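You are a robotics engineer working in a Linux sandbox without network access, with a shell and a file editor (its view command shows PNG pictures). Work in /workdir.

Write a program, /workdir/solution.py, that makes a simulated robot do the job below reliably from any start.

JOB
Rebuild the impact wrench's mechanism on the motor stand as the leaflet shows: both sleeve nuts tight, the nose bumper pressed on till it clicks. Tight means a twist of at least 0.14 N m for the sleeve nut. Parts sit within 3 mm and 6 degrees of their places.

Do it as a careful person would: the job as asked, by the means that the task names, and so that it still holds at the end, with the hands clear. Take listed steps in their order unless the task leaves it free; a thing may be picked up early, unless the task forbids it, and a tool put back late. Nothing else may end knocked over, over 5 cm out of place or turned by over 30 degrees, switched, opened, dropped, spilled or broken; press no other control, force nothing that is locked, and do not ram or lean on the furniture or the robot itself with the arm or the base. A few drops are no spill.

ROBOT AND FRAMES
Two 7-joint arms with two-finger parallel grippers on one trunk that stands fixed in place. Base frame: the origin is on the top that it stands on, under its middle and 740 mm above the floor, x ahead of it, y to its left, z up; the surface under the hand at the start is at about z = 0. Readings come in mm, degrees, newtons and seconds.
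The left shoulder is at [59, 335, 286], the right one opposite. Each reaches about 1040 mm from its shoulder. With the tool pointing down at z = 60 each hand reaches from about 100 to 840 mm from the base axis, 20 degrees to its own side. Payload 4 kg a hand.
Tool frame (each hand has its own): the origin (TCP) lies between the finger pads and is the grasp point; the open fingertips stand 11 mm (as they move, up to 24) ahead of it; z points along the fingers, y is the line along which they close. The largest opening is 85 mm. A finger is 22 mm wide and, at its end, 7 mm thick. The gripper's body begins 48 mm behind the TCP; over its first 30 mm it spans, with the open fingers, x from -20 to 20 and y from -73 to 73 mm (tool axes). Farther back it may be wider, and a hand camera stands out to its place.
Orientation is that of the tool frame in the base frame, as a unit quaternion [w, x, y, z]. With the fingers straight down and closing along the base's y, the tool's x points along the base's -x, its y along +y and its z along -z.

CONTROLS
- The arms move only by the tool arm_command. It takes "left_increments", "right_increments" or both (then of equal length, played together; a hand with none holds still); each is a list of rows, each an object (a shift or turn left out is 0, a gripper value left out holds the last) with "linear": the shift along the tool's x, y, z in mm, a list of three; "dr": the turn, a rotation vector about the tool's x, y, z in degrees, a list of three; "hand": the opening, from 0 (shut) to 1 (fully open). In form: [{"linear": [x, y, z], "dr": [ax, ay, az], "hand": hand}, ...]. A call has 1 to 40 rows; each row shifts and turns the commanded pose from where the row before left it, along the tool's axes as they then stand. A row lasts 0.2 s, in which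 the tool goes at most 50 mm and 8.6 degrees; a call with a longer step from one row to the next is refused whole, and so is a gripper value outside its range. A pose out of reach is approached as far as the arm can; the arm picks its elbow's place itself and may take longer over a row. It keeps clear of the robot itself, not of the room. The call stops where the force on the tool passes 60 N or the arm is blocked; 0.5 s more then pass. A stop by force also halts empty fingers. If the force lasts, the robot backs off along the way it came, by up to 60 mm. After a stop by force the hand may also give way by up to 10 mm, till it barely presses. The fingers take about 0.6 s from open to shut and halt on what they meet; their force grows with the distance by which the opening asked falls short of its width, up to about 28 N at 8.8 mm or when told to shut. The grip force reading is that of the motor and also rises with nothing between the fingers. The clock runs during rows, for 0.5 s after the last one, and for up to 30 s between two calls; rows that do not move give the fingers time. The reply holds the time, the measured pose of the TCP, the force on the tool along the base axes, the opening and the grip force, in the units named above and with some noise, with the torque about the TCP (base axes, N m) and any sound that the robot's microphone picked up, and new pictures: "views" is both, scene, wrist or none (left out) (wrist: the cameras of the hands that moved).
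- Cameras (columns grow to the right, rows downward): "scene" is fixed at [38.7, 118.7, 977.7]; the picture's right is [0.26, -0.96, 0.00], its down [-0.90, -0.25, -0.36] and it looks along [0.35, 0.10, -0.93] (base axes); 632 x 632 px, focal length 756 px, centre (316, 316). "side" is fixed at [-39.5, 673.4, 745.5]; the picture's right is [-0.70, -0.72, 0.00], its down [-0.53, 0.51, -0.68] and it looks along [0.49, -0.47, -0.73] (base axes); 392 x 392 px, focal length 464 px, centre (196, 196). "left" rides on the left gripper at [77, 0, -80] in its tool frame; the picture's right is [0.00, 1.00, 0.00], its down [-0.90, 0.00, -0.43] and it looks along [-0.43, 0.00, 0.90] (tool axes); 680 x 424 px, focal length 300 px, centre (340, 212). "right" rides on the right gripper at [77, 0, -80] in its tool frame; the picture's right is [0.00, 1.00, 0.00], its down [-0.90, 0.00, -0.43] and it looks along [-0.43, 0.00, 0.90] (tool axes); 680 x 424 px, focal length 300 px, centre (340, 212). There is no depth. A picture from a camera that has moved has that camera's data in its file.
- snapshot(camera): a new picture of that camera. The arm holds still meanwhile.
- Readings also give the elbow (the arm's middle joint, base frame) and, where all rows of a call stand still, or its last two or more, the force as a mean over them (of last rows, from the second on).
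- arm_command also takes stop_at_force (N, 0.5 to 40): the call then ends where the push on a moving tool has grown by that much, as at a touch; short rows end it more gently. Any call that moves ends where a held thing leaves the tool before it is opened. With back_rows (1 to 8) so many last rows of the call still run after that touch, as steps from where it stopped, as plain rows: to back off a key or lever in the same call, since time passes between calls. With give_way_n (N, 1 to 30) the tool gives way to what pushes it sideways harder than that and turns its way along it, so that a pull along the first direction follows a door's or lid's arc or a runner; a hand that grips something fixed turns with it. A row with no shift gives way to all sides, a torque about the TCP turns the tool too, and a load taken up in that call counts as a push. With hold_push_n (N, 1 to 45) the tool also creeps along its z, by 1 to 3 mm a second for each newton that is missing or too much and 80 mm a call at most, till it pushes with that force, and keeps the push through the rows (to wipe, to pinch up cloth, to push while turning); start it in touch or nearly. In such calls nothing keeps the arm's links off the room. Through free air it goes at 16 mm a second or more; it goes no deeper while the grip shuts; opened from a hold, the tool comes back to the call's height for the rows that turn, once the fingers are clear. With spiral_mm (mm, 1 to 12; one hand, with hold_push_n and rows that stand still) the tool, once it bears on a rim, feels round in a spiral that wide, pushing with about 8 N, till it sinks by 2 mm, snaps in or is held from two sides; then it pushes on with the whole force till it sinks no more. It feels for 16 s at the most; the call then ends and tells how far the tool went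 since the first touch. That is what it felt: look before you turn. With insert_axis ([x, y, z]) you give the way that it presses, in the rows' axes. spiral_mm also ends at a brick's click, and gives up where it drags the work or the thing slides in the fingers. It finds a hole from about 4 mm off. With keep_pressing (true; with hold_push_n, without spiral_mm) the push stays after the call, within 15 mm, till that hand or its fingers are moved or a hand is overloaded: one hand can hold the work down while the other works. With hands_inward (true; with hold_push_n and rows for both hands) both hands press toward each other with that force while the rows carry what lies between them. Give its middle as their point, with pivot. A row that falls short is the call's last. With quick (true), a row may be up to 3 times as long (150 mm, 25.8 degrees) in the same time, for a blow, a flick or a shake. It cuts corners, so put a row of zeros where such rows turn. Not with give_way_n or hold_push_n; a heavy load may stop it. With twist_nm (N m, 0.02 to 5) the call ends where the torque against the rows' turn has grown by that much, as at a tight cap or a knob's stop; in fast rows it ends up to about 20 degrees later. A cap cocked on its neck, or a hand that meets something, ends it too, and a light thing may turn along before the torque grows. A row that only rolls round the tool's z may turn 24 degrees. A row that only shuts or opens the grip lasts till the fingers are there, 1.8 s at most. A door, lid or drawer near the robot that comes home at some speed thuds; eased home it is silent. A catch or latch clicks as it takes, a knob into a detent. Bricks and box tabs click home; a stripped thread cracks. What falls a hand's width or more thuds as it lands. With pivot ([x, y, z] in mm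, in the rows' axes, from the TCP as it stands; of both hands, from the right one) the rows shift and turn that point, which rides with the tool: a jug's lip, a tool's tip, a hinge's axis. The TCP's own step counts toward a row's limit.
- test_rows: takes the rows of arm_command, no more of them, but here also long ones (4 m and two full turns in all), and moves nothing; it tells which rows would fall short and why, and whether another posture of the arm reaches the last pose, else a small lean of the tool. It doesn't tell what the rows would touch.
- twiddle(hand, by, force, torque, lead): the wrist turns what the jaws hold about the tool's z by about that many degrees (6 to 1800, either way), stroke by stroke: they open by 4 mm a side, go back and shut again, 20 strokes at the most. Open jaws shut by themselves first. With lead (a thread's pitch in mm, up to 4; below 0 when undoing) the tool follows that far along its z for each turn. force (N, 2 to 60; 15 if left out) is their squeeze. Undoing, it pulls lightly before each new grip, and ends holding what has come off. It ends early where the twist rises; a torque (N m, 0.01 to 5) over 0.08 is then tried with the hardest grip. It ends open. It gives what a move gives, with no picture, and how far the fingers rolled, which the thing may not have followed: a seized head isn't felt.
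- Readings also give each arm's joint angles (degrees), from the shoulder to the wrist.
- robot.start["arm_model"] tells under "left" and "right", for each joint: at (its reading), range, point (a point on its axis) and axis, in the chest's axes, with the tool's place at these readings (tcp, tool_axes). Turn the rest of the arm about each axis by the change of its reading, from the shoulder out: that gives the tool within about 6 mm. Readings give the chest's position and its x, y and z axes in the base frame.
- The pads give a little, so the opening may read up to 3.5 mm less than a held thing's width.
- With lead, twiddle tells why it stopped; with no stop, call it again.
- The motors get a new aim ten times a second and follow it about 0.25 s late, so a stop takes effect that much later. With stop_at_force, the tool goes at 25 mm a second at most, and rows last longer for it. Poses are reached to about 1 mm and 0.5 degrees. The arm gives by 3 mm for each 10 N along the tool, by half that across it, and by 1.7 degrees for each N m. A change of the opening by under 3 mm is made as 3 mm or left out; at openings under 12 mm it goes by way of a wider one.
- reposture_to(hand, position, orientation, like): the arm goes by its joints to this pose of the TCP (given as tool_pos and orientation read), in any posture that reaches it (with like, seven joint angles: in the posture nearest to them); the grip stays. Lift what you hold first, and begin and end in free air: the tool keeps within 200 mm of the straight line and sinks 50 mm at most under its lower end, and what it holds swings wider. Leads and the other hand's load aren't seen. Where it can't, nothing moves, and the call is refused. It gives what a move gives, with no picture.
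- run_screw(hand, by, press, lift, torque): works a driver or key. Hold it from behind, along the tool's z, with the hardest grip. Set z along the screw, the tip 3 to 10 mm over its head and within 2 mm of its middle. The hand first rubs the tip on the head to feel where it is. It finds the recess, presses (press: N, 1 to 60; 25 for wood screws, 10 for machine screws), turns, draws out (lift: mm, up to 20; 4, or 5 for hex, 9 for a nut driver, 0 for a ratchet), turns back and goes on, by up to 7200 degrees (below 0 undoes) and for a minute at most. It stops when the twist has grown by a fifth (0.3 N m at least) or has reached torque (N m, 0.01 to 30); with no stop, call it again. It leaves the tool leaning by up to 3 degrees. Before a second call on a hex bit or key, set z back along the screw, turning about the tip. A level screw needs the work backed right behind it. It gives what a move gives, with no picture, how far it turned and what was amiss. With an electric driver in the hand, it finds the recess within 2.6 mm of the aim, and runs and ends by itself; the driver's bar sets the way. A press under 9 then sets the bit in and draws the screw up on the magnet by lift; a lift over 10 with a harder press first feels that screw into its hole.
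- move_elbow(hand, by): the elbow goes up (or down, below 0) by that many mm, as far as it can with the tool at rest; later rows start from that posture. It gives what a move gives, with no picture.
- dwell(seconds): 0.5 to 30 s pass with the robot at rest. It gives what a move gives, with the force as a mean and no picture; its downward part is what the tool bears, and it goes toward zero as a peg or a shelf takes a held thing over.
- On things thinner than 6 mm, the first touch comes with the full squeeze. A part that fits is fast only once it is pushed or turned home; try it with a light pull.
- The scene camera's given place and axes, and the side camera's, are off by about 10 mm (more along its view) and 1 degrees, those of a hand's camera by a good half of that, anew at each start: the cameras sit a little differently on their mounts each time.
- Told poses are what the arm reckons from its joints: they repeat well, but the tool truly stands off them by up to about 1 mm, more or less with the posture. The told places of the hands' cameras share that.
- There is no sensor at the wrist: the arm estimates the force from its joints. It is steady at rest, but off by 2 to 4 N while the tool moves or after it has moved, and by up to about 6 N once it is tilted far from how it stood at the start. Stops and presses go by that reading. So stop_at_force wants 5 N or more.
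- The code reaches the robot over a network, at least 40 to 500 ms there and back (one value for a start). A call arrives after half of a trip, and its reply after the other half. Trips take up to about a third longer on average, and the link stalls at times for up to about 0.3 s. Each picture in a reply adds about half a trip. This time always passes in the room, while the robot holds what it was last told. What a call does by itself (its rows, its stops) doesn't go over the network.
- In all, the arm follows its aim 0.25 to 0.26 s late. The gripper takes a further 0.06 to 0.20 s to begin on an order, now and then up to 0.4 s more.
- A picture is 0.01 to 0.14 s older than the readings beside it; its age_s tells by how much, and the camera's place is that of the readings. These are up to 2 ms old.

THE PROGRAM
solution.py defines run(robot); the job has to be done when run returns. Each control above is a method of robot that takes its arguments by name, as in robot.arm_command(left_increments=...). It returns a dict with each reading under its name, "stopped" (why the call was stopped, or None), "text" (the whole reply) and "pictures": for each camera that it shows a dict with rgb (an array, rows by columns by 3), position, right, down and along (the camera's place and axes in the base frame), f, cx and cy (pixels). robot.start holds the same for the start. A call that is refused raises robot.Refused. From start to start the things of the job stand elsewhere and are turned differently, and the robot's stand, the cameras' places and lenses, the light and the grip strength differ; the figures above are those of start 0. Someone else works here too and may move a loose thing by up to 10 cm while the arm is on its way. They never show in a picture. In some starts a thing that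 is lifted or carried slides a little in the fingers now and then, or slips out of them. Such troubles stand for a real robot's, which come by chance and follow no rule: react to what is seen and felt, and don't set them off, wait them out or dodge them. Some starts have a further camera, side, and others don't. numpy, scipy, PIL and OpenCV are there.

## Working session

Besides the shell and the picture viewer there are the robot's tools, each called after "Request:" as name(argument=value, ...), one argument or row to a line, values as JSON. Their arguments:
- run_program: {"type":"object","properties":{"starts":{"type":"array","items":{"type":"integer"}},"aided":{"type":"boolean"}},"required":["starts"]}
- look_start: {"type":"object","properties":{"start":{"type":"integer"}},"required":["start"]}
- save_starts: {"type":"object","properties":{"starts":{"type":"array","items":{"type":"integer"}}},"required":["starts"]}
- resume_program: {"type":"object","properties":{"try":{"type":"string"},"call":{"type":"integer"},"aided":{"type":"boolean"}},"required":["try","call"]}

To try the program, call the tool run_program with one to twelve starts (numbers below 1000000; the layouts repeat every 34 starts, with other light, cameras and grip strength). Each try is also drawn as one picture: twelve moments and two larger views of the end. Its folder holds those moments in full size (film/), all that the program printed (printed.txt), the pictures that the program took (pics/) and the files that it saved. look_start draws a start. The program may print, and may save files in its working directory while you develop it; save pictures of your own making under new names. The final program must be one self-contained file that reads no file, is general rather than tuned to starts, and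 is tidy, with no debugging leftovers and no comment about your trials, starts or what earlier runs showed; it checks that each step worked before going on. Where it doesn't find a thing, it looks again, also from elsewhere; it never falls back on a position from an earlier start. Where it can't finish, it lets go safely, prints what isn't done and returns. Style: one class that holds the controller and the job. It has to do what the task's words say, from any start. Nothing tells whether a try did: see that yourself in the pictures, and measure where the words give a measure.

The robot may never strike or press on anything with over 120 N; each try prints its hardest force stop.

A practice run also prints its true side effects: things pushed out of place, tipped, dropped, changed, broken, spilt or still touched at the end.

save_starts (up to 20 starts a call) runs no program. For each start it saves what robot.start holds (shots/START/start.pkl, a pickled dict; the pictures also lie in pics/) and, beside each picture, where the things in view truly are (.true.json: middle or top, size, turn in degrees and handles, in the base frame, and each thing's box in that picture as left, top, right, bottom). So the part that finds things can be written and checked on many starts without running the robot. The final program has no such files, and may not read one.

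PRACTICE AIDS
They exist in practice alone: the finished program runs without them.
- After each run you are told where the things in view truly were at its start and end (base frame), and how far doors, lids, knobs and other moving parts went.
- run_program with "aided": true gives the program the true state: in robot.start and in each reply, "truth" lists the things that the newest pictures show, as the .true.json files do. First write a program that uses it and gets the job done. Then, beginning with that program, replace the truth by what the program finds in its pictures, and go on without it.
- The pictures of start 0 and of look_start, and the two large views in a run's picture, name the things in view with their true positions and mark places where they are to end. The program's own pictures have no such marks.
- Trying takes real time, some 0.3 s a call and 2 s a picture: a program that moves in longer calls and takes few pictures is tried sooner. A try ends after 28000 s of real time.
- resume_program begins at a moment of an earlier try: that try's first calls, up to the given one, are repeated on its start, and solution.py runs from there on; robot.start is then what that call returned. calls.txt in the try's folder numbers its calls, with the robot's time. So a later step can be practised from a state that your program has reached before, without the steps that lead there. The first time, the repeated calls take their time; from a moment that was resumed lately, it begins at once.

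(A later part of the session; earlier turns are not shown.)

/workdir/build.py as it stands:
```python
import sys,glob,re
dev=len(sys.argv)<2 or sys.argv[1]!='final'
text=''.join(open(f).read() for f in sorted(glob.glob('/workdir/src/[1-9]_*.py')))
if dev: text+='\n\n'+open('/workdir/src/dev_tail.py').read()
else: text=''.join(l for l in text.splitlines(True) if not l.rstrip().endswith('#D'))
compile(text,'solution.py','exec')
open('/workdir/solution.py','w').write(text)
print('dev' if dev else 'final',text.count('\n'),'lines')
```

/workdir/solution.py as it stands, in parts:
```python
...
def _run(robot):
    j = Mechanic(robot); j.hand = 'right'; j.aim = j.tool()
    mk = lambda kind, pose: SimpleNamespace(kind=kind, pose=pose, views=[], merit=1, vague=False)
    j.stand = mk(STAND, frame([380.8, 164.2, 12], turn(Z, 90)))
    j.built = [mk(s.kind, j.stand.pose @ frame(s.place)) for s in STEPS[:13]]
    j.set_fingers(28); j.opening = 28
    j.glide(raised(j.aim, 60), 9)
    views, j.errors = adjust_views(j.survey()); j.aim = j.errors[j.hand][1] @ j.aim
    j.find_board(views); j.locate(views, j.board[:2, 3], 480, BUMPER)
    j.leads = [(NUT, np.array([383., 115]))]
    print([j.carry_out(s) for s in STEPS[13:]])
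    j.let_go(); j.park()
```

```bash
cd /workdir && sed -n 420,884p src/4_job.py
```

```text
                if views and near_stand:
                    self.check_stand(views)
                    part = self.on_stand(step, views)
                    self.loose += [part] * bool(part.merit > SEEN + 0.1 * (not self.in_place(part, step)))
                if views:
                    self.locate(views, centre, 150, step.kind, lowest)

    def search(self, step):
        """Looks for the step's part if its place isn't known: where it is likeliest, then all over the bench."""
        for shift, lowest in ((None, SURE), ((25, -10, 0), 0.42), ((-10, -35, 10), 0.28)):
            if shift and (self.stand is None or step.kind in self.missing()):
                views = self.survey(shift)
                keep_views('again', views)  #D
                known, self.loose, self.leads = self.loose, [], []
                self.locate(views, self.board[:2, 3], 700)
                for thing in known:
                    if thing.kind in self.missing() and not any(overlapping(thing, other) for other in self.things()):
                        self.loose.append(thing)
            if self.stand:
                self.search_leads(step, lowest)
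        if self.stand is None or step.kind not in [thing.kind for thing in self.loose]:
            raise LookupError('not found: ' + ', '.join(kind.name for kind in self.missing()))

    # ---- planning grips

    def overhead(self, step):
        """The height over the stand's base at which the step's part is first lined up."""
        return max(step.gates[0] + 25, self.summit() - self.stand.pose[2, 3] + 20)

    def serves(self, hand, step):
        """Whether this hand can hold the step's part high enough over its place."""
        tools = frame((*step.place[:2], self.overhead(step) + step.kind.tip + 35), pointing_down(np.arange(0, 360, 60)))
        return posture(self.arms[hand], self.stand.pose @ tools).slack.max() > 3

    def placings(self, step, grip):
        """Poses of the part on the stand, turned in each way that fits, and how good each is with this grip."""
        poses = frame(step.place, turn(Z, np.arange(0, 360, step.kind.period or 5)))
        tools = self.stand.pose @ poses @ grip
        room = np.minimum(self.room(tools, step.kind.width), self.room(tools, step.kind.width + 7))
        slack = np.minimum(self.slack(tools), self.slack(raised(tools, self.overhead(step) - step.place[2])))
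        return poses, np.where(slack > 3, np.minimum(room, 12) + 0.01 * np.minimum(slack, 40), -99)

    def free_spots(self, thing, lean):
        """Roomy places on the hand's side of the board or table, where the thing could be put; the best first."""
        spread = thing.kind.shape.reach if lean > 80 else norm(thing.kind.shape.rims[:, :2], axis=1).max()
        places = self.board[:2, 3] + combinations(range(-160, 161, 20), range(-460, 461, 20))
        places = places[(SIDE[self.hand] * (places[:, 1] - self.stand.pose[1, 3]) > -90) & (places[:, 0] > 190)]
        out = beyond(self.board, BOARD_SLAB, places).max(1)
        spots = np.c_[places, self.floor(places)]
        free = np.minimum(self.gaps(spots + 5 * Z, thing, 200.0) - spread, 130 if lean > 80 else 55)
        reach = self.slack(frame(spots + 20 * Z, pointing_down(0)))
        keep = ((out < -spread - 15) | (out > spread + 35)) & (free > 20) & (reach > 8)
        costs = 0.08 * norm(places - thing.pose[:2, 3], axis=1) + 40 * (out > 0) - free
        spots = spots[keep][np.argsort(costs[keep])]
        cells = np.unique(spots[:, :2] // 60, axis=0, return_index=True)[1]
        return spots[np.sort(cells)[:30]]

    def staging(self, thing, grip, width, steepest=180):
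        """A tool pose that puts the thing, held like this, down on a free spot; None if there is none.

        It is laid on its side only where the hand could then take it nearer to its top."""
        shape, leans = thing.kind.shape, leanings(thing)
        slant = np.degrees(np.arctan2(grip[2, 0], -grip[2, 2]))
        regrip = frame(axes=turn(Y, (np.copysign(60, slant) - slant) * (abs(grip[2, 1]) < 0.7)))
        for lean in leans[(leans < steepest) & (headroom(shape, grip, width, leans) > 3)]:
            for spot in self.free_spots(thing, lean):
                tools = frame(spot, turn(Z, np.arange(0, 360, 20))) @ leant(shape, grip, lean) @ grip
                needed = [tools, backed(tools, 45), raised(tools, 80)]
                needed += [backed(tools @ regrip, way) for way in (12, STANDOFF) if lean > 80]
                slack = np.minimum.reduce([self.slack(poses) for poses in needed])
                if slack.max() > 10:
                    room = np.minimum.reduce([self.room(poses[slack > 10], width + 8, thing) for poses in needed])
                    if room.max() > 3:
                        return tools[slack > 10][np.argmax(np.minimum(room, 10) + 0.02 * slack[slack > 10])]
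        return None

    def usable(self, thing, width, grips, merits):
        """Plans for the best of these grips that the arm reaches and the hand has room for."""
        tools = thing.pose @ grips
        slack = np.minimum.reduce([self.slack(backed(tools, way)) for way in (0, STANDOFF)] + [self.slack(raised(tools, 50))])
        alike = sum(norm((tools - tool)[:, :3] * [20, 20, 20, 1], axis=(1, 2)) < 12 for tool in self.tried)
        tips = apply(tools, combinations([-11, 11], [-width / 2, width / 2], [fingertip(width)]))
        hem = self.hem.query(tips[..., :2], distance_upper_bound=12)[0].min(1)
        merits = merits + 0.05 * np.minimum(slack, 40) - 4 * alike - np.maximum(12 - hem, 0) - 50 * (hem < 2.5)
        order = np.array([k for k in np.argsort(-merits) if slack[k] > 3], int)
        for first, opening in itertools.product(range(0, len(order), 100), (width + 12, width + 7)):
            some = order[first:first + 100]
            some = some[distance(thing.kind.shape.blocks, apply(grips[some], gripper(round(width + 4))[1])).min(1) > 0.7]
            room = np.minimum.reduce([self.room(backed(tools[some], way), size, thing)
                                      for way, size in ((0, width), (0, opening), (15, opening), (STANDOFF, opening))])
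            if room.max(initial=0) > 2.5:
                return [SimpleNamespace(pose=thing.pose, grip=grips[k], width=width, opening=opening, merit=merits[k] + min(free, 8))
                        for k, free in zip(some, room) if free > 2.5]
        return []

    def square_plan(self, thing, step):
        """The best grip from straight above that also serves to put the part on; None if there is none."""
        kind = thing.kind
        rows = combinations(range(0, 360, 10), [0], [8 * (kind is SUN)], [kind.tip], [0])
        plans = self.usable(thing, kind.width, grip_poses(rows, kind.width), 0) if tilt_of(thing.pose) < 2 else []
        for plan in plans if kind.period else ():
            plan.merit += self.placings(step, plan.grip)[1].max()
        return max((plan for plan in plans if plan.merit > 0), key=lambda plan: plan.merit, default=None)

    def slanting_plan(self, thing):
        """The best grip by which the thing can be stood on a free spot; None if there is none."""
        plans, poses = [], [thing.pose]
        if thing.kind in REVERSIBLE and tilt_of(thing.pose) > 60:
            poses.append(thing.pose @ frame(2 * thing.kind.shape.middle, turn(X, 180)))
        for pose in poses:
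            thing.pose = pose
            for width, grips, merits in slanting_grips(thing):
                plans += self.usable(thing, width, grips, merits)
        plans = sorted(plans, key=lambda plan: -plan.merit)[:20]
        return next((plan for steepest in (80, 180) for plan in plans
                     if self.staging(thing, plan.grip, plan.width, steepest) is not None), None)

    def plan_pick(self, thing, step):
        """Chooses the hand and the grip for the thing, to do the step or else to put it down; None if there is none."""
        working, hands = self.hand, self.hands_for(thing.pose[:2, 3])
        if len(self.tried) % 4 == 3 or (step and not self.serves(hands[0], step)):
            hands.reverse()
        for hand in hands:
            self.hand = hand
            square = step and self.serves(hand, step) and self.square_plan(thing, step)
            plan = square or self.slanting_plan(thing)
            self.hand = working
            if plan:
                thing.pose, plan.hand, plan.square = plan.pose, hand, bool(square)
                log('plan', thing.kind.name, hand, plan.square, 'pitch', round(180 - tilt_of(plan.grip)), 'pick', round(180 - tilt_of(thing.pose @ plan.grip)), 'w', plan.width, plan.opening, 'merit', round(plan.merit, 1))  #D
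                return plan
        return None

    # ---- picking up and putting down

    def miss(self, thing):
        """Marks the thing as one that has to be found again."""
        self.loose = [other for other in self.loose if other is not thing]
        self.leads.insert(0, (thing.kind, thing.pose[:2, 3]))

    def doubt(self, thing):
        self.miss(thing)
        self.doubted.append((thing.kind, thing.pose[:3, 3]))

    def nearest(self, step):
        """The loose part for this step that is nearest to its place; fallen and troublesome ones come last."""
        place = apply(self.stand.pose, np.array(step.place))
        return min((thing for thing in self.loose if thing.kind is step.kind),
                   key=lambda thing: norm(thing.pose[:3, 3] - place) + 400 * (tilt_of(thing.pose) > 5) + 2000 * self.suspicion(thing))

    def sight(self, thing):
        """Looks at a loose thing from close by and corrects its pose; tells how far off that was."""
        view, kind, before, others = self.look(), thing.kind, thing.pose, self.bodies(thing)
        upright = tilt_of(before) < 2
        yaws = np.arange(-kind.period / 2, kind.period / 2, 6) if upright and kind.period else [0]
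        poses = nudged(before, combinations(range(-12, 13), range(-12, 13), [0], [0], [0], yaws), before[:3, 3])
        here, there = (self.weigh(kind, pose, [view], (3, 2, 1.5, 1, 1), others)
                       for pose in (before, poses[likeness(kind.shape, poses, [view]).argmax()]))
        seen = there if there.merit > here.merit + 0.04 else here
        log('sight', kind.name, difference(seen.pose, before), round(here.merit, 2), round(there.merit, 2))  #D
        show('sight', view, [(kind.shape, seen.pose)])  #D
        if seen.merit < 0.42 - self.suspicion(thing):
            self.doubt(thing)
            raise RuntimeError('it is no longer where it was')
        off = norm(apply(seen.pose, kind.shape.rims) - apply(before, kind.shape.rims), axis=1).max()
        thing.views = [view] + thing.views[:3] * bool(off < 4)
        thing.pose = seen.pose if upright else self.weigh(kind, seen.pose, thing.views, others=others).pose
        return off

    def make_room(self, thing):
        """Moves the nearest thing that lies close by this one to a free spot; tells whether there was one to move."""
        near = [(distance(other.kind.shape.blocks, apply(inverse(other.pose) @ thing.pose, thing.kind.shape.rims)).min(), other)
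                for other in self.loose if other is not thing]
        for gap, other in sorted(near, key=lambda entry: entry[0]):
            if gap < 35 and self.plan_pick(other, None):
                log('make room', other.kind.name, gap)  #D
                self.grasp(other)
                self.set_down()
                return True
        return False

    def grasp(self, thing, step=None):
        """Closes the fingers on the thing; tells whether they hold it from straight above, as the step needs."""
        for _ in range(3):
            plan = self.plan_pick(thing, step) or (step and self.make_room(thing) and self.plan_pick(thing, step))
            if not plan:
                self.doubt(thing)
                raise RuntimeError('neither hand can get at it')
            self.use(plan.hand)
            self.tried.append(thing.pose @ plan.grip)
            self.set_fingers(plan.opening)
            self.travel(backed(thing.pose @ plan.grip, STANDOFF))
            if self.sight(thing) < 4 and self.room(thing.pose @ plan.grip, plan.opening, thing) > 1.5:
                break
            self.tried.pop()
        self.miss(thing)
        self.opening = plan.width + 7
        self.glide(backed(thing.pose @ plan.grip, 22), 15)
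        if self.feel(thing.pose @ plan.grip, 3):
            raise RuntimeError('the fingers met something on their way down')
        self.set_fingers(BUMPER_SQUASHED if thing.kind is BUMPER else 0)
        if self.sensed('gripper_force') < 0.7 or (thing.kind is not BUMPER and abs(self.width() - plan.width - 0.5) > 3):
            self.doubt(thing)
            raise RuntimeError('the fingers closed on something else')
        self.held, self.span, self.tried = thing, self.width(), []
        self.hold = centred(thing.kind.shape, inverse(self.tool()) @ thing.pose)
        self.inspect(self.look(), [1.5, 0.5, 0.05, 0.1, 0.1, 3] if plan.square else [1.5, 0.5, 1, 0.1, 2, 2])
        return plan.square

    def inspect(self, view, doubt, may_have_slid=False):
        """Measures how the held thing sits between the fingers, unless they squash it out of shape."""
        if self.held.kind is BUMPER:
            return
        shape, tool = self.held.kind.shape, self.tool()
        own = [view._replace(pose=self.camera())]
        others = [(other, inverse(tool) @ pose) for other, pose in self.bodies()]
        hold, share = fit(shape, self.hold, own, doubt, (3, 2, 1.5, 1, 1), others)
        log('in hand', difference(hold, self.hold), round(share, 2))  #D
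        if may_have_slid:
            tips = fingertip(self.width())
            overlap = tips - apply(self.hold, shape.rims)[:, 2].min()
            ways, swings = combinations(np.arange(0, min(overlap, 30)), range(-30, 31, 3)).T
            poses = nudged(self.hold, np.c_[np.outer(ways, -tool[2, :3]), np.outer(swings, Y)], Z * (tips - 6))
            slid, slid_share = fit(shape, poses[likeness(shape, poses, own).argmax()], own, [1, 0.3, 2, 0.1, 3, 3], (2, 1.5, 1), others)
            log('  slid?', difference(slid, self.hold), round(slid_share, 2), slid_share > 1.5 * share + 0.12)  #D
            if slid_share > 1.5 * share + 0.12:
                hold = slid
        self.hold = hold
        true_hold(self)  #D
        show('hand', own[0], [(shape, hold)], others)  #D

    def fetch(self, step):
        """Takes the step's part up from straight above. Where it can't be taken so, it is first stood on a free spot."""
        for _ in range(4):
            if self.grasp(self.nearest(step), step):
                self.glide(raised(self.aim, 45 if step.kind is NUT else 20), 8)
                return
            self.set_down()
        raise RuntimeError('it will not stand for a grip from above')

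    def free_pose(self):
        """A tool pose that puts the held thing down on a free spot."""
        goal = self.staging(self.held, inverse(self.hold), self.opening - 7)
        if goal is None:
            raise RuntimeError('there is no free spot to put it down')
        return goal

    def set_down(self):
        """Lifts the held thing, stands it on a free spot and lets go."""
        thing, shape = self.held, self.held.kind.shape
        self.glide(raised(self.aim, 20), 8)
        goal = self.free_pose()
        self.travel(raised(goal, 20))
        pose = goal @ self.hold
        self.inspect(self.look(), [0.5, 0.3, 0.5, 0.1, 2, 1], True)
        goal = pose @ inverse(self.hold)
        self.glide(raised(goal, 12))
        self.feel(raised(goal, -6), 1.5)
        self.release()
        place = apply(pose, shape.middle)[None, :2]
        righting = Rotation.align_vectors([Z], [pose[:3, 2]])[0].as_matrix() if tilt_of(pose) < 80 else np.eye(3)
        thing.pose, thing.views = resting(shape, righting @ pose[:3, :3], place, self.floor(place))[0], []
        self.loose.append(thing)

    def release(self):
        """Opens the fingers and draws them back."""
        if self.held:
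            self.part_with()
        if self.width() < self.opening - 2:
            self.set_fingers(self.opening)
        if self.aim[2, 3] < 230:
            back = backed(self.aim, 45)
            self.glide(back if self.room(back, self.width()) > 0 else raised(self.aim, 45), 9)

    def let_go(self):
        """Lowers whatever is still in the fingers, however it hangs there, onto the bench, and takes the hand away."""
        if self.held and self.gaps(self.load(self.aim)).min() > 3:
            self.span = self.width()
            path = sweep(self.aim, self.grounded(), 10)
            if min(self.gaps(self.load(path)).min(), self.room(path, self.span).min()) < 2:
                self.travel(raised(self.free_pose(), 30))
            self.feel(raised(self.grounded(), -4), 3)
        self.release()

    def grounded(self):
        """The tool pose straight below, at which the held thing reaches the bench."""
        load = self.load(self.aim)
        return raised(self.aim, -(load[:, 2] - self.floor(load[:, :2])).min())

    # ---- putting on

    def check_stand(self, views):
        """Corrects the stand's pose, and with it those of the parts on it, by close views; seeks it if it has moved."""
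        others = self.bodies(self.stand) + ([(self.held.kind.shape, self.tool() @ self.hold)] if self.held else [])
        before = self.stand.pose
        pose, share = fit(STAND.shape, before, views, [2, 2, 0.05, 0.05, 0.05, 2], (4, 3, 2, 1.5, 1, 1), others)
        log('stand', difference(pose, before), round(share, 2))  #D
        show('stand', views[0], [(STAND.shape, pose)], others)  #D
        if share < 0.25:
            found = self.candidates(STAND, self.views_round(before[:3, 3] + 50 * Z), before[:2, 3], 130)
            best = max(found, key=lambda stand: stand.merit)
            log('stand again', difference(best.pose, before), best.merit)  #D
            if best.merit < 0.42:
                raise RuntimeError('the stand is not seen')
            pose = best.pose @ frame(axes=turn(Z, 180.0 * (best.pose[:3, 0] @ before[:3, 0] < 0)))
        for thing in [self.stand] + self.built:
            thing.pose = pose @ inverse(before) @ thing.pose

    def whereabouts(self):
        """Where the held part's base is, in the stand's frame."""
        return (inverse(self.stand.pose) @ self.tool() @ self.hold)[:3, 3]

    def height(self):
        return self.whereabouts()[2]

    def over(self, place, height):
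        """The tool pose that holds the part at this height over its place."""
        return self.stand.pose @ raised(place, height - place[2, 3]) @ inverse(self.hold)

    def line_up(self, place, height):
        """Holds the part over its place, and measures both anew."""
        self.travel(self.over(place, height))
        view = self.look()
        self.inspect(view, [1, 0.5, 0.05, 0.1, 0.1, 3], True)
        if tilt_of(self.hold) < 172:
            raise RuntimeError('it hangs askew in the fingers')
        self.check_stand([view])

    def lower(self, step, place):
        """Lowers the part, feeling for its way where it catches; tells whether it went on."""
        rest, heights = step.place[2] + step.proud, [step.gates[0] + 7]
        while heights[-1] > rest - 3:
            heights.append(heights[-1] - (1.5 if any(-3 < heights[-1] - gate < 7 for gate in (*step.gates, rest)) else 4))
        self.travel(self.over(place, heights[0]))
        self.follow(np.array([self.over(place, height) for height in heights[1:]]), stop_at_force=7)
        log('down at', round(self.height() - rest, 1))  #D
        before = np.inf
        while rest + 2.5 < self.height() < before - 1:
            before = self.height()
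            self.command([{}] * 3, hold_push_n=8, spiral_mm=3)
            log('spiral', round(self.height() - rest, 1), self.reading['stopped'])  #D
        return self.height() < max(rest + 2.5, step.gates[-1] - 5) and norm(self.whereabouts()[:2] - step.place[:2]) < 5

    def insert(self, step):
        """Brings the held part to its place on the stand."""
        poses, merits = self.placings(step, inverse(self.hold))
        place, hover, clear = poses[merits.argmax()], step.gates[0] + 8, self.overhead(step)
        log('placing', round(np.degrees(np.arctan2(place[1, 0], place[0, 0]))), round(merits.max(), 1))  #D
        self.line_up(place, clear)
        if self.feel(self.over(place, hover), 4):
            self.glide(self.over(place, clear))
            raise RuntimeError('it meets the stand too early')
        for _ in range(3):
            self.line_up(place, hover)
            if self.lower(step, place):
                return
            self.glide(raised(self.aim, hover - self.height()), 6)
        self.glide(raised(self.aim, clear - self.height()))
        raise RuntimeError('it will not go on')

    def wind_back(self, step, height):
        """Centres the open hand on the nut, no higher than it should be by now, and turns the wrist back for a long stroke."""
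        wound = self.arms[self.hand].signs[6] * self.sensed('joint angles')[6]
        if wound > 0 or tilt_of(self.aim) < 178.5 or self.height() > height + 1:
            self.set_fingers(self.opening)
            upright = Rotation.align_vectors([-Z], [self.aim[:3, 2]])[0].as_matrix() @ self.aim[:3, :3]
            stud = apply(self.stand.pose, np.array(step.place))
            self.glide(frame([*stud[:2], self.aim[2, 3] - max(0, self.height() - height)], upright))
            self.follow(self.aim @ frame(axes=turn(Z, -np.arange(0, wound + 40, 8))))

    def tighten(self, step):
        """Screws the held nut down till it is tight."""
        self.part_with()
        for proud in (step.proud + 2, step.proud / 2, 1, 1, 1, 1):
            self.wind_back(step, step.place[2] + proud)
            stopped = self.call('twiddle', hand=self.hand, by=1800, torque=NUT_TWIST, lead=NUT_LEAD)
            log('twiddle', round(self.height() - step.place[2], 1), stopped)  #D
            if 'twist' in stopped and self.height() < step.place[2] + 3:
                return
            if stopped:
                self.call('twiddle', hand=self.hand, by=-540, lead=-NUT_LEAD)
                raise RuntimeError('it does not run down its thread: ' + stopped)
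        raise RuntimeError('it does not come tight')

    def press(self, step):
        """Presses the bumper down with the fingertips; tells whether it has clicked."""
        width = 33
        reach = frame(Z * (step.kind.shape.rims[:, 2].max() + fingertip(width)), pointing_down(0))
        poses, merits = self.placings(step, reach)
        for attempt in range(3):
            sector = np.arange(len(poses)) * 6 // len(poses) % 3 == attempt
            tool = self.stand.pose @ poses[sector][merits[sector].argmax()] @ reach
            self.set_fingers(width)
            self.travel(raised(tool, 25))
            self.feel(raised(tool, -2), 1.5)
            log('touch', round(self.tool()[2, 3] - tool[2, 3], 1))  #D
            self.command([{}] * 8, hold_push_n=26)
            log('pressed', round(self.tool()[2, 3] - tool[2, 3], 1), self.heard)  #D
            self.glide(raised(tool, 45), 9)
            self.set_fingers(self.opening)
            if 'snap' in self.heard or 'click' in self.heard:
                return True
        return False

    def put_on(self, step):
        """Does one step of the leaflet from wherever its part is now, and checks it."""
        part = self.nearest(step)
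        there = self.in_place(part, step)
        if not there:
            self.fetch(step)
            self.insert(step)
        elif step.kind is NUT:
            self.grasp(part, step)
        if self.held:
            if step.kind is NUT:
                self.tighten(step)
                step = step._replace(proud=0)
            self.release()
            view = self.look()
            part = self.on_stand(step, [view])
            show('sits', view, [(step.kind.shape, part.pose)], self.bodies())  #D
            if part.merit < SEEN or not self.in_place(part, step):
                raise RuntimeError('it is not seen in its place')
        self.miss(part)
        if step.kind is BUMPER and not self.press(step):
            self.doubt(part)
            raise RuntimeError('it has not clicked')
        part.pose = self.stand.pose @ frame(step.place)
        self.built.append(part)

    def carry_out(self, step):
        """Tries the step till it has worked; tells whether it has."""
        log('\n=====', step.kind.name)  #D
        self.heard = ''
        for attempt in range(12):
            try:
                if attempt:
                    self.let_go()
                if self.board is None:
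                    self.map_bench()
                self.search(step)
                self.put_on(step)
                return True
            except (RuntimeError, ValueError, self.robot.Refused) as trouble:
                print(f'{step.kind.name}: {trouble}')
                self.troubles += 1
                log('!!!', trouble, traceback.format_exc() if isinstance(trouble, ValueError) else '')  #D
            except LookupError as trouble:
                print(trouble)
                log(traceback.format_exc())  #D
                break
        return False

    def run(self):
        done = len(list(itertools.takewhile(self.carry_out, STEPS)))
        for tidy in (self.let_go, self.park):
            try:
                tidy()
            except (RuntimeError, self.robot.Refused) as trouble:
                print(f'while taking the hand away: {trouble}')
        print('Done.' if done == len(STEPS) else 'Not put on: ' + ', '.join(step.kind.name for step in STEPS[done:]))


def run(robot):
    Mechanic(robot).run()
```

```bash
cd /workdir && cat src/1_head.py
```

```text
"""Rebuilds an impact wrench's mechanism on its motor stand, as the leaflet shows.

The hand cameras are calibrated on a survey of the bench, and every thing is found by laying a model of its edges
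on their pictures. Lengths are in mm, angles in degrees, and a pose is a 4 x 4 matrix.
"""
import itertools
from collections import namedtuple
from contextlib import suppress
from functools import lru_cache
from types import SimpleNamespace

import cv2
import numpy as np
from numpy.linalg import inv as inverse, norm
from scipy.linalg import block_diag
from scipy.sparse import coo_matrix
from scipy.sparse.csgraph import connected_components
from scipy.spatial import KDTree
from scipy.spatial.transform import Rotation

# ---------------------------------------------------------------- geometry

X, Y, Z = np.eye(3)


def unit(vectors):
    return vectors / np.maximum(norm(vectors, axis=-1, keepdims=True), 1e-9)


def turn(axis, degrees):
    return Rotation.from_rotvec(np.radians(degrees)[..., None] * axis).as_matrix()


def frame(place=(0, 0, 0), axes=np.eye(3)):
    pose = np.zeros(np.broadcast_shapes(np.shape(place)[:-1], np.shape(axes)[:-2]) + (4, 4))
    pose[..., :3, :3], pose[..., :3, 3], pose[..., 3, 3] = axes, place, 1
    return pose


def apply(pose, points):
    """The points (3 or n x 3) as the pose, or each of several poses, places them."""
    turned = points @ np.swapaxes(pose[..., :3, :3], -1, -2)
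    return turned + (pose[..., :3, 3] if np.ndim(points) == 1 else pose[..., None, :3, 3])


def raised(pose, height):
    return frame(Z * height) @ pose


def backed(pose, way):
    return pose @ frame(-Z * way)


def nudged(pose, step, centre):
    """The pose shifted by step[:3] and turned about the centre by step[3:]; or one such pose for each step."""
    spin = Rotation.from_rotvec(step[..., 3:], degrees=True).as_matrix()
    return frame(centre + step[..., :3] + spin @ (pose[:3, 3] - centre), spin @ pose[:3, :3])


def difference(pose, other):
    """The shift and the turn that lead from the other pose to this one."""
    return np.r_[pose[:3, 3] - other[:3, 3], Rotation.from_matrix(pose[:3, :3] @ other[:3, :3].T).as_rotvec(degrees=True)]


def pointing_down(yaw, pitch=0.0):
    """Tool axes with the camera facing along `yaw` and the fingers swung that way by `pitch`."""
    return turn(Z, yaw) @ turn(Y, 180.0 - pitch)


def tilt_of(pose):
    return np.degrees(np.arccos(np.clip(pose[..., 2, 2], -1, 1)))


def combinations(*values):
    return np.stack(np.meshgrid(*values, indexing='ij'), -1).reshape(-1, len(values)).astype(float)


# ---------------------------------------------------------------- shapes

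Block = namedtuple('Block', 'length width corner low high x y taper solid', defaults=(0, 0, 0, True))


def drum(diameter, low, high, x=0, y=0, taper=0):
    return Block(diameter, diameter, diameter / 2, low, high, x, y, taper)


def bore(*measures):
    return drum(*measures)._replace(solid=False)


def distance(blocks, points):
    """Signed distance of the points from the body that the blocks make up."""
    x, y, z = np.moveaxis(points, -1, 0)
    result = np.full(x.shape, 1e3, points.dtype)
    for b in blocks:
        u, v = abs(x - b.x) - (b.length / 2 - b.corner), abs(y - b.y) - (b.width / 2 - b.corner)
        side = np.sqrt(np.maximum(u, 0) ** 2 + np.maximum(v, 0) ** 2) + np.minimum(np.maximum(u, v), 0) - b.corner
        if b.taper:
            side = side - b.taper * (z - b.low) / (b.high - b.low)
        own = np.maximum(side, np.maximum(b.low - z, z - b.high))
        result = np.minimum(result, own) if b.solid else np.maximum(result, -own)
    return result


def corners(block, grow=0.0):
    size = np.array([block.length, block.width, block.high - block.low]) + 2 * grow
    return combinations(*[(-0.5, 0.5)] * 3) * size + [block.x, block.y, (block.low + block.high) / 2]


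def outline(block, grow, pitch):
    """Evenly spread points round a block, with the outline's direction at each."""
    angles = np.radians(np.arange(0, 361, 3.0)) + 1e-3
    normals = np.c_[np.cos(angles), np.sin(angles)]
    inner = np.array([block.length, block.width]) / 2 - block.corner
    points = np.sign(normals) * inner + normals * (block.corner + grow)
    run = np.r_[0, np.cumsum(norm(np.diff(points, axis=0), axis=1))]
    count = max(8, int(run[-1] / pitch))
    at = (np.arange(count) + 0.5) * run[-1] / count
    here, ahead = (np.c_[np.interp(s, run, points[:, 0]), np.interp(s, run, points[:, 1])] for s in (at, at + 0.01))
    return zip(here + [block.x, block.y], unit(ahead - here))


def make_shape(blocks, pitch=2.0):
    """A body with samples of its edges. A sample with a radius stands for the outline of a round wall."""
    rows = []
    for b in blocks:
        for z, grow in ((b.low, 0), (b.high, b.taper)):
            rows += [(*point, z, *tangent, 0, 0) for point, tangent in outline(b, grow, pitch)]
        for z in np.arange(b.low + pitch / 2, b.high, pitch):
            if b.corner == 0:
                rows += [(b.x + i * b.length, b.y + j * b.width, z, *Z, 0) for i in (-0.5, 0.5) for j in (-0.5, 0.5)]
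            elif b.solid and b.length == 2 * b.corner and not b.taper:
                rows += [(b.x, b.y, z, *Z, side * b.corner) for side in (-1, 1)]
    rows = np.array(rows, np.float32)
    rows = rows[np.sort(np.unique(np.round(rows[:, [0, 1, 2, 6]], 1), axis=0, return_index=True)[1])]
    points, tangents, radii = rows[:, :3], rows[:, 3:6], rows[:, 6]
    across = np.where(tangents[:, 2:] == 0, Z, X)
    angles = np.radians(np.arange(7.5, 360, 15))[:, None, None]
    probes = points + 0.2 * (np.cos(angles) * across + np.sin(angles) * np.cross(across, tangents))
    filled = (distance(blocks, probes) < 0).sum(0)
    keep = (radii != 0) | ((filled % 24 > 0) & (abs(filled - 12) > 1))
    low, high = points.min(0), points.max(0)
    middle = np.round(low + high) / 2
    filling = np.random.default_rng(0).uniform(low, high, (3000, 3))
    depths = distance(blocks, filling)
    return SimpleNamespace(blocks=blocks, points=points[keep], tangents=tangents[keep], radii=radii[keep], pitch=pitch,
                           middle=middle, reach=float(norm(points - middle, axis=1).max()), rims=points[radii == 0],
                           core=filling[depths < -0.9][:60], balance=filling[depths < 0, 2].mean(), aspects=None)


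# period: the turn after which the thing looks the same (0 if round); hue: how much warmer than the board its colour is;
# width, tip: its width where the fingers take it from above, and their tips' height on it;
# lying: the tilts and rolls at which it rests when it has fallen over.
Kind = namedtuple('Kind', 'name shape period hue width tip lying', defaults=(0, 0, ()))
PINS = [(0, 14.5), (-12.56, -7.25), (12.56, -7.25)]
STUDS = [(-46, 0), (46, 0)]
GREY, BRASS, BLUE, BROWN = (-0.43, -0.05), (0.15, 2), (-2, -0.8), (-0.15, 0.2)
STAND_FOOT, STAND_PLATE = Block(144, 110, 10, 0, 14), Block(114, 66, 23.3, 63, 70)
STAND = Kind('motor stand', make_shape(
    [STAND_FOOT, drum(60, 14, 63), STAND_PLATE, drum(5, 70, 80)]
    + [drum(5, 70, 86.6, *at) for at in PINS] + [drum(6, 70, 87, *at) for at in STUDS], 3), 360, GREY)
PIN_HEADS = make_shape([drum(5, 70, 86.6, *at) for at in PINS], 1.5)
SUN = Kind('sun gear', make_shape([drum(11, 0, 12), bore(6.4, 0, 12)], 1), 0, BRASS, 11.6, 4, [(90, 0)])
PLANET = Kind('planet gear', make_shape([drum(14.9, 0, 12), bore(6.4, 0, 12)], 1.2), 0, GREY, 15.7, 3.5, [(90, 0)])
RING = Kind('ring gear', make_shape([drum(54.5, 0, 12), bore(47.6, 0, 12)]), 0, GREY, 54.5, 3.5)
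SHAFT = Kind('cam shaft', make_shape(
    [drum(42, 0, 6), drum(13.8, 6, 54.4), drum(6.6, 54.4, 61.5)] + [bore(7.6, 0, 6, *at) for at in PINS]),
    120, GREY, 13.6, 34, [(107, 0)])
SEAT = Kind('spring seat', make_shape([drum(37, 0, 3.6), drum(19.8, 3.6, 13), bore(15, 0, 13)]),
            0, BRASS, 20, 5.5, [(132, 0), (180, 0)])
SPRING = Kind('hammer spring', make_shape([drum(31.1, 0.7, 21.3), bore(23.4, 0.7, 21.3)]), 0, BLUE, 31.3, 9, [(90, 0)])
HAMMER = Kind('impact hammer', make_shape(
    [drum(46, 0, 22), bore(15.6, 0, 22)] + [Block(8.4, 13.6, 0, 22, 29, x) for x in (-18.2, 18.2)]),
    180, GREY, 46, 8, [(90, 0), (90, 60), (90, 120), (180, 0)])
ANVIL = Kind('anvil', make_shape(
    [drum(22, 0, 7.8), Block(9.4, 46, 0, 0, 7.8), drum(18, 7.8, 33), Block(12.4, 12.4, 0, 33, 49), bore(7.6, 0, 8)]),
    180, GREY, 18, 17, [(94, 0)])
BUSHING = Kind('bronze bushing', make_shape([drum(26, 0, 11), bore(19.8, 0, 11)]), 0, BRASS, 26, 3.5, [(90, 0)])
CASE = Kind('hammer case', make_shape(
    [drum(61, 0, 80), Block(112, 19, 9.5, 0, 5), drum(61, 80, 84, taper=-6.8), drum(33.2, 84, 96), bore(57, 0, 78),
     bore(19, 78, 96)] + [bore(9, 0, 5, *at) for at in STUDS], 3), 180, GREY, 33, 86, [(90, 66), (90, 90), (90, 114)])
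NUT = Kind('sleeve nut', make_shape([drum(11.8, 0, 72), drum(20.7, 72, 86)]), 0, BRASS, 20.8, 79.5, [(86.5, 0)])
BUMPER = Kind('nose bumper', make_shape([drum(42, 0.3, 12.6), bore(35, 0.3, 12.6)]), 0, BROWN, 42, 5)
REVERSIBLE = (SUN, PLANET, RING, SPRING, BUSHING, BUMPER)
BOARD_TOP = 12.0
BOARD_SLAB = Block(280, 720, 0, 0, BOARD_TOP)
BOARD = make_shape([BOARD_SLAB], 12)
BOARD_FACE = combinations(range(-130, 131, 10), range(-350, 351, 10), [BOARD_TOP])
LEAFLET = make_shape([Block(300, 418, 0, -4, 0, 150)], 8)
# The heap of cloth without its loose rim, which a hand may brush.
CLOTH = make_shape([drum(140, 0, 50, 12, 2), drum(120, 0, 115, -12, -2), drum(120, 115, 140, -12, -2, -20)], 30)
# The walls stand this far ahead of the board's middle and to its right.
FAR_WALL, SIDE_WALL = 385, 620
WALLS = make_shape([Block(100, 1400, 0, 0, 800, FAR_WALL + 50), Block(1000, 100, 0, 0, 800, 0, -SIDE_WALL - 50)], 100)
TRUNK = make_shape([Block(130, 120, 30, 0, 330)]
                   + [drum(*column, 60, y) for column in ((96, 0, 200), (130, 200, 360)) for y in (-332, 332)], 30)

# The leaflet's steps. place: where the part ends on the stand; gates: the heights at which it goes over something;
# proud: how far above its place it is brought, to be screwed or pressed down from there.
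Step = namedtuple('Step', 'kind place gates proud', defaults=(0,))
STEPS = [Step(SUN, (0, 0, 70), (88, 81)), *[Step(PLANET, (*at, 70), (88,)) for at in PINS],
         Step(RING, (0, 0, 70), (88, 82)), Step(SHAFT, (0, 0, 82), (88,)), Step(SEAT, (0, 0, 88), (144, 137)),
         Step(SPRING, (0, 0, 91.6), (144, 101)), Step(HAMMER, (0, 0, 113.6), (144, 137)),
         Step(ANVIL, (0, 0, 136.5), (144,)), Step(BUSHING, (0, 0, 144.3), (186, 170)),
         Step(CASE, (0, 0, 70), (186, 143, 108, 91)), *[Step(NUT, (*at, 76), (88,), 6) for at in STUDS],
         Step(BUMPER, (0, 0, 154), (186, 166), 6)]
NUT_LEAD, NUT_TWIST, BUMPER_SQUASHED = 1.0, 0.25, 31
```

```bash
cd /workdir && ls runs | tail -20; grep -n "found motor\|true" runs/030_start56/log.txt | head -5; grep -n "=====\|twiddle\|!!!" runs/030_start56/log.txt | tail -30 | cut -c1-220; cat src/dev_tail.py
```

```text
026_start30
026_start31
026_start33
026_start57
027_start34
027_start36
027_start60
027_start62
028_start34
029_start38
029_start41
029_start43
029_start94
030_start47
030_start48
030_start49
030_start56
031_start56
032_start56
033_start56
37:found motor stand [380.6 164.1  55.4] 0 1.27
2:===== sun gear
92:===== planet gear
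147:===== planet gear
211:===== planet gear
252:===== ring gear
291:===== cam shaft
333:===== spring seat
344:!!! the fingers closed on something else 
397:!!! it slipped out of the fingers 
454:===== hammer spring
507:===== impact hammer
590:===== anvil
647:===== bronze bushing
693:===== hammer case
712:!!! it slipped out of the fingers 
774:===== sleeve nut
814:   > 1026.1 r twiddle 0 {'by': 1800, 'torque': 0.25, 'lead': 1.0} [380.7 209.3 195.5]  F [1.7, -0.1, -0.5] Tz 0.01 w 32.0 0.1 j [-100, -67, -93, 49, -71, 103, -150]  
815:twiddle 4.1 
817:   > 1096.6 r twiddle 0 {'by': 1800, 'torque': 0.25, 'lead': 1.0} [381.  209.7 193.5]  F [0.4, -0.4, -0.9] Tz 0.02 w 31.7 0.0 j [-100, -68, -91, 50, -73, 104, -149]  
818:twiddle 2.1 
820:   > 1135.3 r twiddle 0 {'by': 1800, 'torque': 0.25, 'lead': 1.0} [380.7 210.  191.5]  F [-1.1, 0.0, -1.1] Tz -0.05 w 32.0 0.0 j [-100, -67, -93, 50, -71, 102, -112] the twist at the wrist rose to the torque asked fo
821:twiddle 0.1 the twist at the wrist rose to the torque asked for
826:===== sleeve nut
865:   > 1192.2 r twiddle 0 {'by': 1800, 'torque': 0.25, 'lead': 1.0} [383.8 115.  202.2]  F [-0.4, -0.8, -1.3] Tz 0.11 w 0.0 25.9 j [-117, -39, -159, 72, -13, 72, 8] the grip shut on nothing 
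866:twiddle 10.6 the grip shut on nothing
867:   > 1194.4 r twiddle 0 {'by': -540, 'lead': -1.0} [383.9 115.  202.1]  F [-0.5, -0.9, -1.4] Tz 0.11 w 0.0 26.0 j [-117, -39, -159, 72, -13, 72, 8] the jaws are shut, and hold nothing 
868:!!! it does not run down its thread: the grip shut on nothing 
1063:!!! it is no longer where it was 
1201:!!! neither hand can get at it 
import pickle, time, traceback
np.set_printoptions(suppress=True, linewidth=200, precision=2)
LOG = open('log.txt', 'w')
COUNT = [0]


def log(*a):
    print(*a, file=LOG, flush=True)


def trace(job, control, a, aim):
    r, h = job.reading, job.hand
    rows = a.get(h + '_increments', [])
    opts = {k: v for k, v in a.items() if k not in (h + '_increments', 'hand', 'position', 'orientation', 'like')}
    log('   >', r['clock'], h[0], control[:7], len(rows), opts or '', job.tool()[:3, 3].round(1), '' if aim is None else difference(job.tool(), aim).round(1), 'F', r[h + '_ft_force'], 'Tz', r[h + '_wrist_torque'][2], 'w', r[h + '_width'], r[h + '_gripper_force'],
        'j', [round(v) for v in r[h + '_joint angles']], (r['stopped'] or '').replace('; the commanded pose is now the measured one', '').replace('the force on the tool changed by as much as was asked; the commanded pose now lies on the row\'s line, as far along as the tool got', 'touch'), r.get('heard') or '')


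def slim(view):
    return dict(rgb=np.uint8(view.image * 255 + .5), pose=view.pose, f=view.f, centre=view.centre, hand=view.hand, free=view.free.astype(bool))


def keep_views(name, views):
    COUNT[0] += 1
    pickle.dump([slim(v) for v in views], open(f'{COUNT[0]:03d}_{name}.pk', 'wb'))


def show(name, view, bodies, others=()):
    COUNT[0] += 1
    name = f'{COUNT[0]:03d}_{name}'
    log('  pic', name)
    edges = [project(view, apply(pose, visible_edges(shape, pose, view, others)[0])) for shape, pose in bodies]
    pickle.dump(dict(view=slim(view), edges=edges, poses=[p for _, p in bodies], others=[(s.blocks and [tuple(b) for b in s.blocks], p) for s, p in others]), open(name + '.pk', 'wb'))


TRUTH = [None]


def true_hold(job):
    if TRUTH[0]:
        pose = job.tool() @ job.hold
        c = apply(pose, job.held.kind.shape.middle)
        mine = [t for t in TRUTH[0] if job.held.kind.name in t['name']]
        if mine:
            t = min(mine, key=lambda t: norm(np.array(t['centre']) - c))
            log('  true', (np.array(t['centre']) - c).round(1), 'tilt', t.get('tilt'), round(float(tilt_of(pose))), 'yaw', t.get('yaw'))


class Spy:
    def __init__(self, robot):
        self._r = robot

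    def __getattr__(self, name):
        return getattr(self._r, name)

    def snapshot(self, **a):
        r = self._r.snapshot(**a)
        TRUTH[0] = r.get('truth')
        return r


_run = run


def run(robot):
    try:
        _run(Spy(robot))
    except Exception:
        log(traceback.format_exc())
        print(traceback.format_exc()[-600:])
```

```bash
cd /workdir && cat src/2_arm.py
```

```text
# ---------------------------------------------------------------- arm and gripper

SIDE = {'left': 1, 'right': -1}
OPEN, STANDOFF, PARKED = 85.0, 60.0, 910.0
CAMERA = frame([77, 0, -80], turn(Y, -25.48) @ turn(Z, 90))
# Tool poses for the survey by the left hand, mirrored for the right one: x, y, z, yaw, pitch.
SURVEY = [(470, 300, 270, 25, -5), (450, 180, 260, 10, -8), (430, 40, 250, -20, -15), (330, -20, 250, 80, -25),
          (250, 60, 240, 150, -20), (250, 110, 240, 200, -12), (300, 240, 250, 175, 0), (300, 310, 250, 140, 5),
          (340, 335, 250, 100, 15), (400, 335, 250, 60, 2), (380, 130, 250, 100, -20), (330, 290, 240, 85, -12)]


def fingertip(width):
    """How far the fingertips stand ahead of the TCP at this opening."""
    return np.sqrt(57.15 ** 2 - (width / 2 - 5.3) ** 2) - 32.4


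@lru_cache(None)
def gripper(width):
    """The hand at this opening (whole mm) in the tool frame: its shape, and points on its surface."""
    half, tip = width / 2, float(fingertip(width))
    fingers = [Block(length, thick, 0, tip - high, tip - low, 0, side * (half + inner + thick / 2))
               for length, inner, thick, low, high in ((22, 0, 7, 0, 37.5), (18, 7, 6.5, 7, 37), (38, 0, 31, 37, 58))
               for side in (-1, 1)]
    body = [Block(40, min(148, width + 100), 0, -78, min(-48, tip - 58)),
            Block(40, min(148, 129 + 0.3 * width), 0, -78, -52),
            drum(90, -365, -72), Block(36, 46, 0, -115, -72, -48), Block(55, 28, 0, -110, -70, 72),
            Block(60, 96, 0, -175, -130, 60)]
    points = []
    for block, pitch in zip(fingers + body, [3, 3, 4, 4, 8, 8] + [14] * 6):
        rim = np.array([point for point, _ in outline(block, 0, pitch)])
        rim = rim if block.corner else np.r_[rim, corners(block)[::2, :2]]
        levels = np.linspace(block.low, block.high, 2 + int((block.high - block.low) / (4 * pitch)))
        points += [np.c_[rim, np.full(len(rim), z)] for z in levels]
    return make_shape(fingers, 20), np.vstack(points).astype(np.float32)


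def reserve(points):
    """The room kept round points of the hand: the farther back from the fingertips, the more."""
    return np.clip(0.08 * (10 - points[:, 2]), 0, 12)


def grip_poses(rows, width):
    """Tool poses in a thing's frame. A row gives the yaw and pitch, how far the fingers stand aside from a point on
    the thing's axis, that point's height, and how far the fingertips reach past it."""
    yaw, pitch, aside, height, inset = rows.T
    return frame(height[:, None] * Z, pointing_down(yaw, pitch)) @ frame(-np.c_[aside, 0 * aside, fingertip(width) - inset])


def centred(shape, hold):
    """A round thing's pose in the tool frame, once the fingers have closed on its wall or on its two faces."""
    axis = hold[:3, 2]
    axes = Rotation.align_vectors([axis * (Y if abs(axis[1]) > 0.7 else X + Z)], [axis])[0].as_matrix() @ hold[:3, :3]
    return frame(apply(hold, shape.middle) * (X + Z) - axes @ shape.middle, axes)


def leanings(thing):
    """The angles at which the thing may be let go: those from which it falls upright, and as a last resort on its side."""
    shape = thing.kind.shape
    tipping = np.degrees(np.arctan2(shape.blocks[0].corner, shape.balance))
    sideways = [tilt for tilt, _ in thing.kind.lying[:1] if tilt_of(thing.pose) > 60]
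    return np.array([0] + [lean for lean in (8, 15, 22, 30, 38, 50, 62, 70) if lean < tipping - 8] + sideways)


def leant(shape, grip, lean):
    """The thing's pose just over the floor, leaning so as to spare the hand some of its tilt."""
    return resting(shape, turn(unit(np.cross(grip[:3, 2], -Z)), lean), np.zeros((1, 2)), 1.2)[0]


def headroom(shape, grip, width, leans):
    """The hand's clearance over the floor as it puts the thing down at each lean."""
    points = gripper(round(width + 8))[1]
    heights = apply(np.array([leant(shape, grip, lean) @ grip for lean in leans]), points)[..., 2]
    return (2 * heights - reserve(points)).min(1)


def ways_to_take(thing):
    """For each round stretch of the thing, and for a small fallen one's faces: the width, the rows, their grips and merits."""
    shape = thing.kind.shape
    for block in shape.blocks:
        length = block.high - block.low
        if block.solid and 10 < block.length == 2 * block.corner and not block.taper:
            heights = np.linspace(block.low, block.high, 5)[1:4] if length > 10 else [block.low + length / 2]
            rows = combinations([0], range(-140, 141, 10), [0, -6, 6], heights, [1, 3, 6])
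            yield block.length, rows, grip_poses(rows, block.length), 0.05 * min(length, 30) - 0.04 * abs(rows[:, 3] - shape.balance)
    if thing.kind in (SUN, PLANET, BUSHING) and tilt_of(thing.pose) > 60:
        length, rows = shape.blocks[0].high, combinations([0, 180], [0], [0, -8, 8], [0], [1, 3, 6])
        yield length, rows, frame(shape.middle, turn(X, 90)) @ grip_poses(rows, length), 0


def slanting_grips(thing):
    """For each way to take the thing: its width, and the grips all round that can put it down, with their merits."""
    leans = leanings(thing)
    yaws = frame(axes=turn(Z, np.arange(0, 360, 15) + np.degrees(np.arctan2(thing.pose[2, 1], thing.pose[2, 0]))))
    for width, rows, grips, merits in ways_to_take(thing):
        clear = np.array([headroom(thing.kind.shape, grip, width, leans) > 4 for grip in grips])
        lean, (_, pitch, aside, _, inset) = leans[clear.argmax(1)], abs(rows.T)
        merits = merits - 0.15 * aside - 6 * (inset < 3) - 0.1 * lean - 20 * (lean > 80) - 0.03 * abs(pitch - lean)
        grips = (yaws[:, None] @ grips[clear.any(1)]).reshape(-1, 4, 4)
        merits, tools = np.tile(merits[clear.any(1)], len(yaws)), thing.pose @ grips
        keep = (tilt_of(tools) > 105) & (abs(tools[:, 2, 1]) < 0.6)
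        if keep.any():
            yield width, grips[keep], (merits + 0.03 * tilt_of(tools) - 3 * abs(tools[:, 2, 1]))[keep]


def read_arm(model, chest):
    """The arm's measures, from its model turned back to zero angles."""
    points = np.array(model['point'] + [model['tcp']], float) + chest
    axes = np.array(model['axis'] + model['tool_axes'], float)
    for joint in range(7):
        undo = turn(unit(axes[joint]), -model['at'][joint])
        points[joint + 1:] = (points[joint + 1:] - points[joint]) @ undo.T + points[joint]
        axes[joint + 1:] = axes[joint + 1:] @ undo.T
    upper, fore, hand = np.diff(points[1::2, 2])
    return SimpleNamespace(shoulder=np.r_[points[0, :2], points[1, 2]], upper=upper, fore=fore, hand=hand, wall=-np.inf,
                           signs=np.round(axes[:7].sum(1)), tool=axes[7:], range=np.array(model['range']))


def posture(arm, poses):
    """For each tool pose, with the elbow up: the joint angles, the slack (the angle left to the nearest limit,
    singularity or wall), the elbow's distance from the wall, and two points of the forearm's lower half."""
    wrist = poses[:, :3, 3] - poses[:, :3, 2] * arm.hand - arm.shoulder
    span, upper, fore = norm(wrist, axis=1), arm.upper, arm.fore
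    swing = np.arctan2(wrist[:, 1], wrist[:, 0])
    lean = np.arccos(wrist[:, 2] / span) - np.arccos(np.clip((upper ** 2 + span ** 2 - fore ** 2) / (2 * upper * span), -1, 1))
    bend = np.arccos(np.clip((span ** 2 - upper ** 2 - fore ** 2) / (2 * upper * fore), -1, 1))
    rest = Rotation.from_euler('ZY', np.c_[swing, lean + bend]).inv() * Rotation.from_matrix(poses[:, :3, :3] @ arm.tool)
    angles = np.degrees(np.c_[swing, lean, 0 * swing, bend, rest.as_euler('ZYZ')])
    joints = angles * arm.signs
    elbow = upper * np.c_[np.sin(lean) * np.cos(swing), np.sin(lean) * np.sin(swing), np.cos(lean)]
    gap = arm.shoulder[1] + elbow[:, 1] - arm.wall
    forearm = arm.shoulder + np.stack([wrist + share * (elbow - wrist) for share in (0.25, 0.45)], 1)
    limits = np.c_[joints - arm.range[:, 0], arm.range[:, 1] - joints, 115 - abs(angles[:, 0]), angles[:, 1] + 30,
                   angles[:, 3] - 15, angles[:, 5] - 5, (gap - 85) / 2]
    return SimpleNamespace(joints=joints, slack=limits.min(1), gap=gap, forearm=forearm)


def sweep(start, goal, step, long_way=False):
    """Poses along the straight line to the goal; the tool rolls about its own axis the short or the long way."""
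    downright = [Rotation.align_vectors([pose[:3, 2]], [-Z])[0] for pose in (start, goal)]
    first, last = (lean.inv().as_matrix() @ pose[:3, :3] for lean, pose in zip(downright, (start, goal)))
    roll = Rotation.from_matrix(last @ first.T).as_rotvec(degrees=True)[2]
    roll -= 360 * np.sign(roll) * long_way
    leans = [lean.as_rotvec() for lean in downright]
    way = goal[:3, 3] - start[:3, 3]
    count = int(max(norm(way) / step, (abs(roll) + np.degrees(norm(leans[1] - leans[0]))) / 8)) + 1
    share = np.arange(1, count + 1) / count
    axes = Rotation.from_rotvec(leans[0] + share[:, None] * (leans[1] - leans[0])).as_matrix() @ turn(Z, share * roll)
    return frame(start[:3, 3] + share[:, None] * way, axes @ first)
```

```bash
cd /workdir && sed -i 's/frame(\[380.8, 164.2, 12\], turn(Z, 90))/frame([380.8, 164.2, 12], turn(Z, -90))/' solution.py && tail -12 solution.py | head -5
```

```text
def _run(robot):
    j = Mechanic(robot); j.hand = 'right'; j.aim = j.tool()
    mk = lambda kind, pose: SimpleNamespace(kind=kind, pose=pose, views=[], merit=1, vague=False)
    j.stand = mk(STAND, frame([380.8, 164.2, 12], turn(Z, -90)))
    j.built = [mk(s.kind, j.stand.pose @ frame(s.place)) for s in STEPS[:13]]
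```

Request:
resume_program(
  try="runs/030_start56",
  call=543,
)

```text
start 56: the program ran to its end; ended at 1676 s after 173 calls; force stops 0; side effects: none; picture: runs/034_start56/film.png
truly, at the start (base frame, mm): motor stand middle [381.0, 164.0, 57.0], turned -90.0 degrees; sun gear middle [362.0, 466.0, 18.0], turned -47.0 degrees; planet gear middle [382.0, 518.0, 18.0], turned -94.0 degrees; planet gear middle [187.0, 368.0, 6.0], turned -153.0 degrees; planet gear middle [303.0, 225.0, 18.0], turned -81.0 degrees; ring gear middle [441.0, 361.0, 18.0], turned -176.0 degrees; cam shaft middle [463.0, 280.0, 43.0], turned -47.0 degrees; spring seat middle [255.0, 387.0, 19.0], turned 100.0 degrees; hammer spring middle [473.0, 119.0, 23.0], turned -69.0 degrees; impact hammer middle [526.0, 417.0, 21.0], turned -164.0 degrees; square drive anvil middle [252.0, -70.0, 37.0], turned 179.0 degrees; bronze bushing middle [264.0, -6.0, 18.0], turned -157.0 degrees; hammer case middle [470.0, -29.0, 60.0], turned 77.0 degrees; sleeve nut middle [358.0, 24.0, 55.0], turned -90.0 degrees; sleeve nut middle [358.0, -46.0, 55.0], turned -90.0 degrees; nose bumper middle [210.0, 117.0, 13.0], turned -92.0 degrees
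truly, at the end (base frame, mm): motor stand middle [372.0, 138.0, 57.0], turned -66.0 degrees; square drive anvil middle [372.0, 138.0, 172.0], turned -72.0 degrees; hammer case middle [372.0, 139.0, 130.0], turned -66.0 degrees; sleeve nut middle [353.0, 181.0, 131.0], turned 178.0 degrees; sleeve nut middle [390.0, 96.0, 131.0], turned 161.0 degrees; nose bumper middle [372.0, 139.0, 173.0], turned -178.0 degrees
[True, True]
```

```bash
cd /workdir && python3 build.py && rm -rf src_e && cp -r src src_e && df -h /workdir | tail -1
```

```text
dev 1698 lines
/dev/vda        252G   16G   66G  20% /
```

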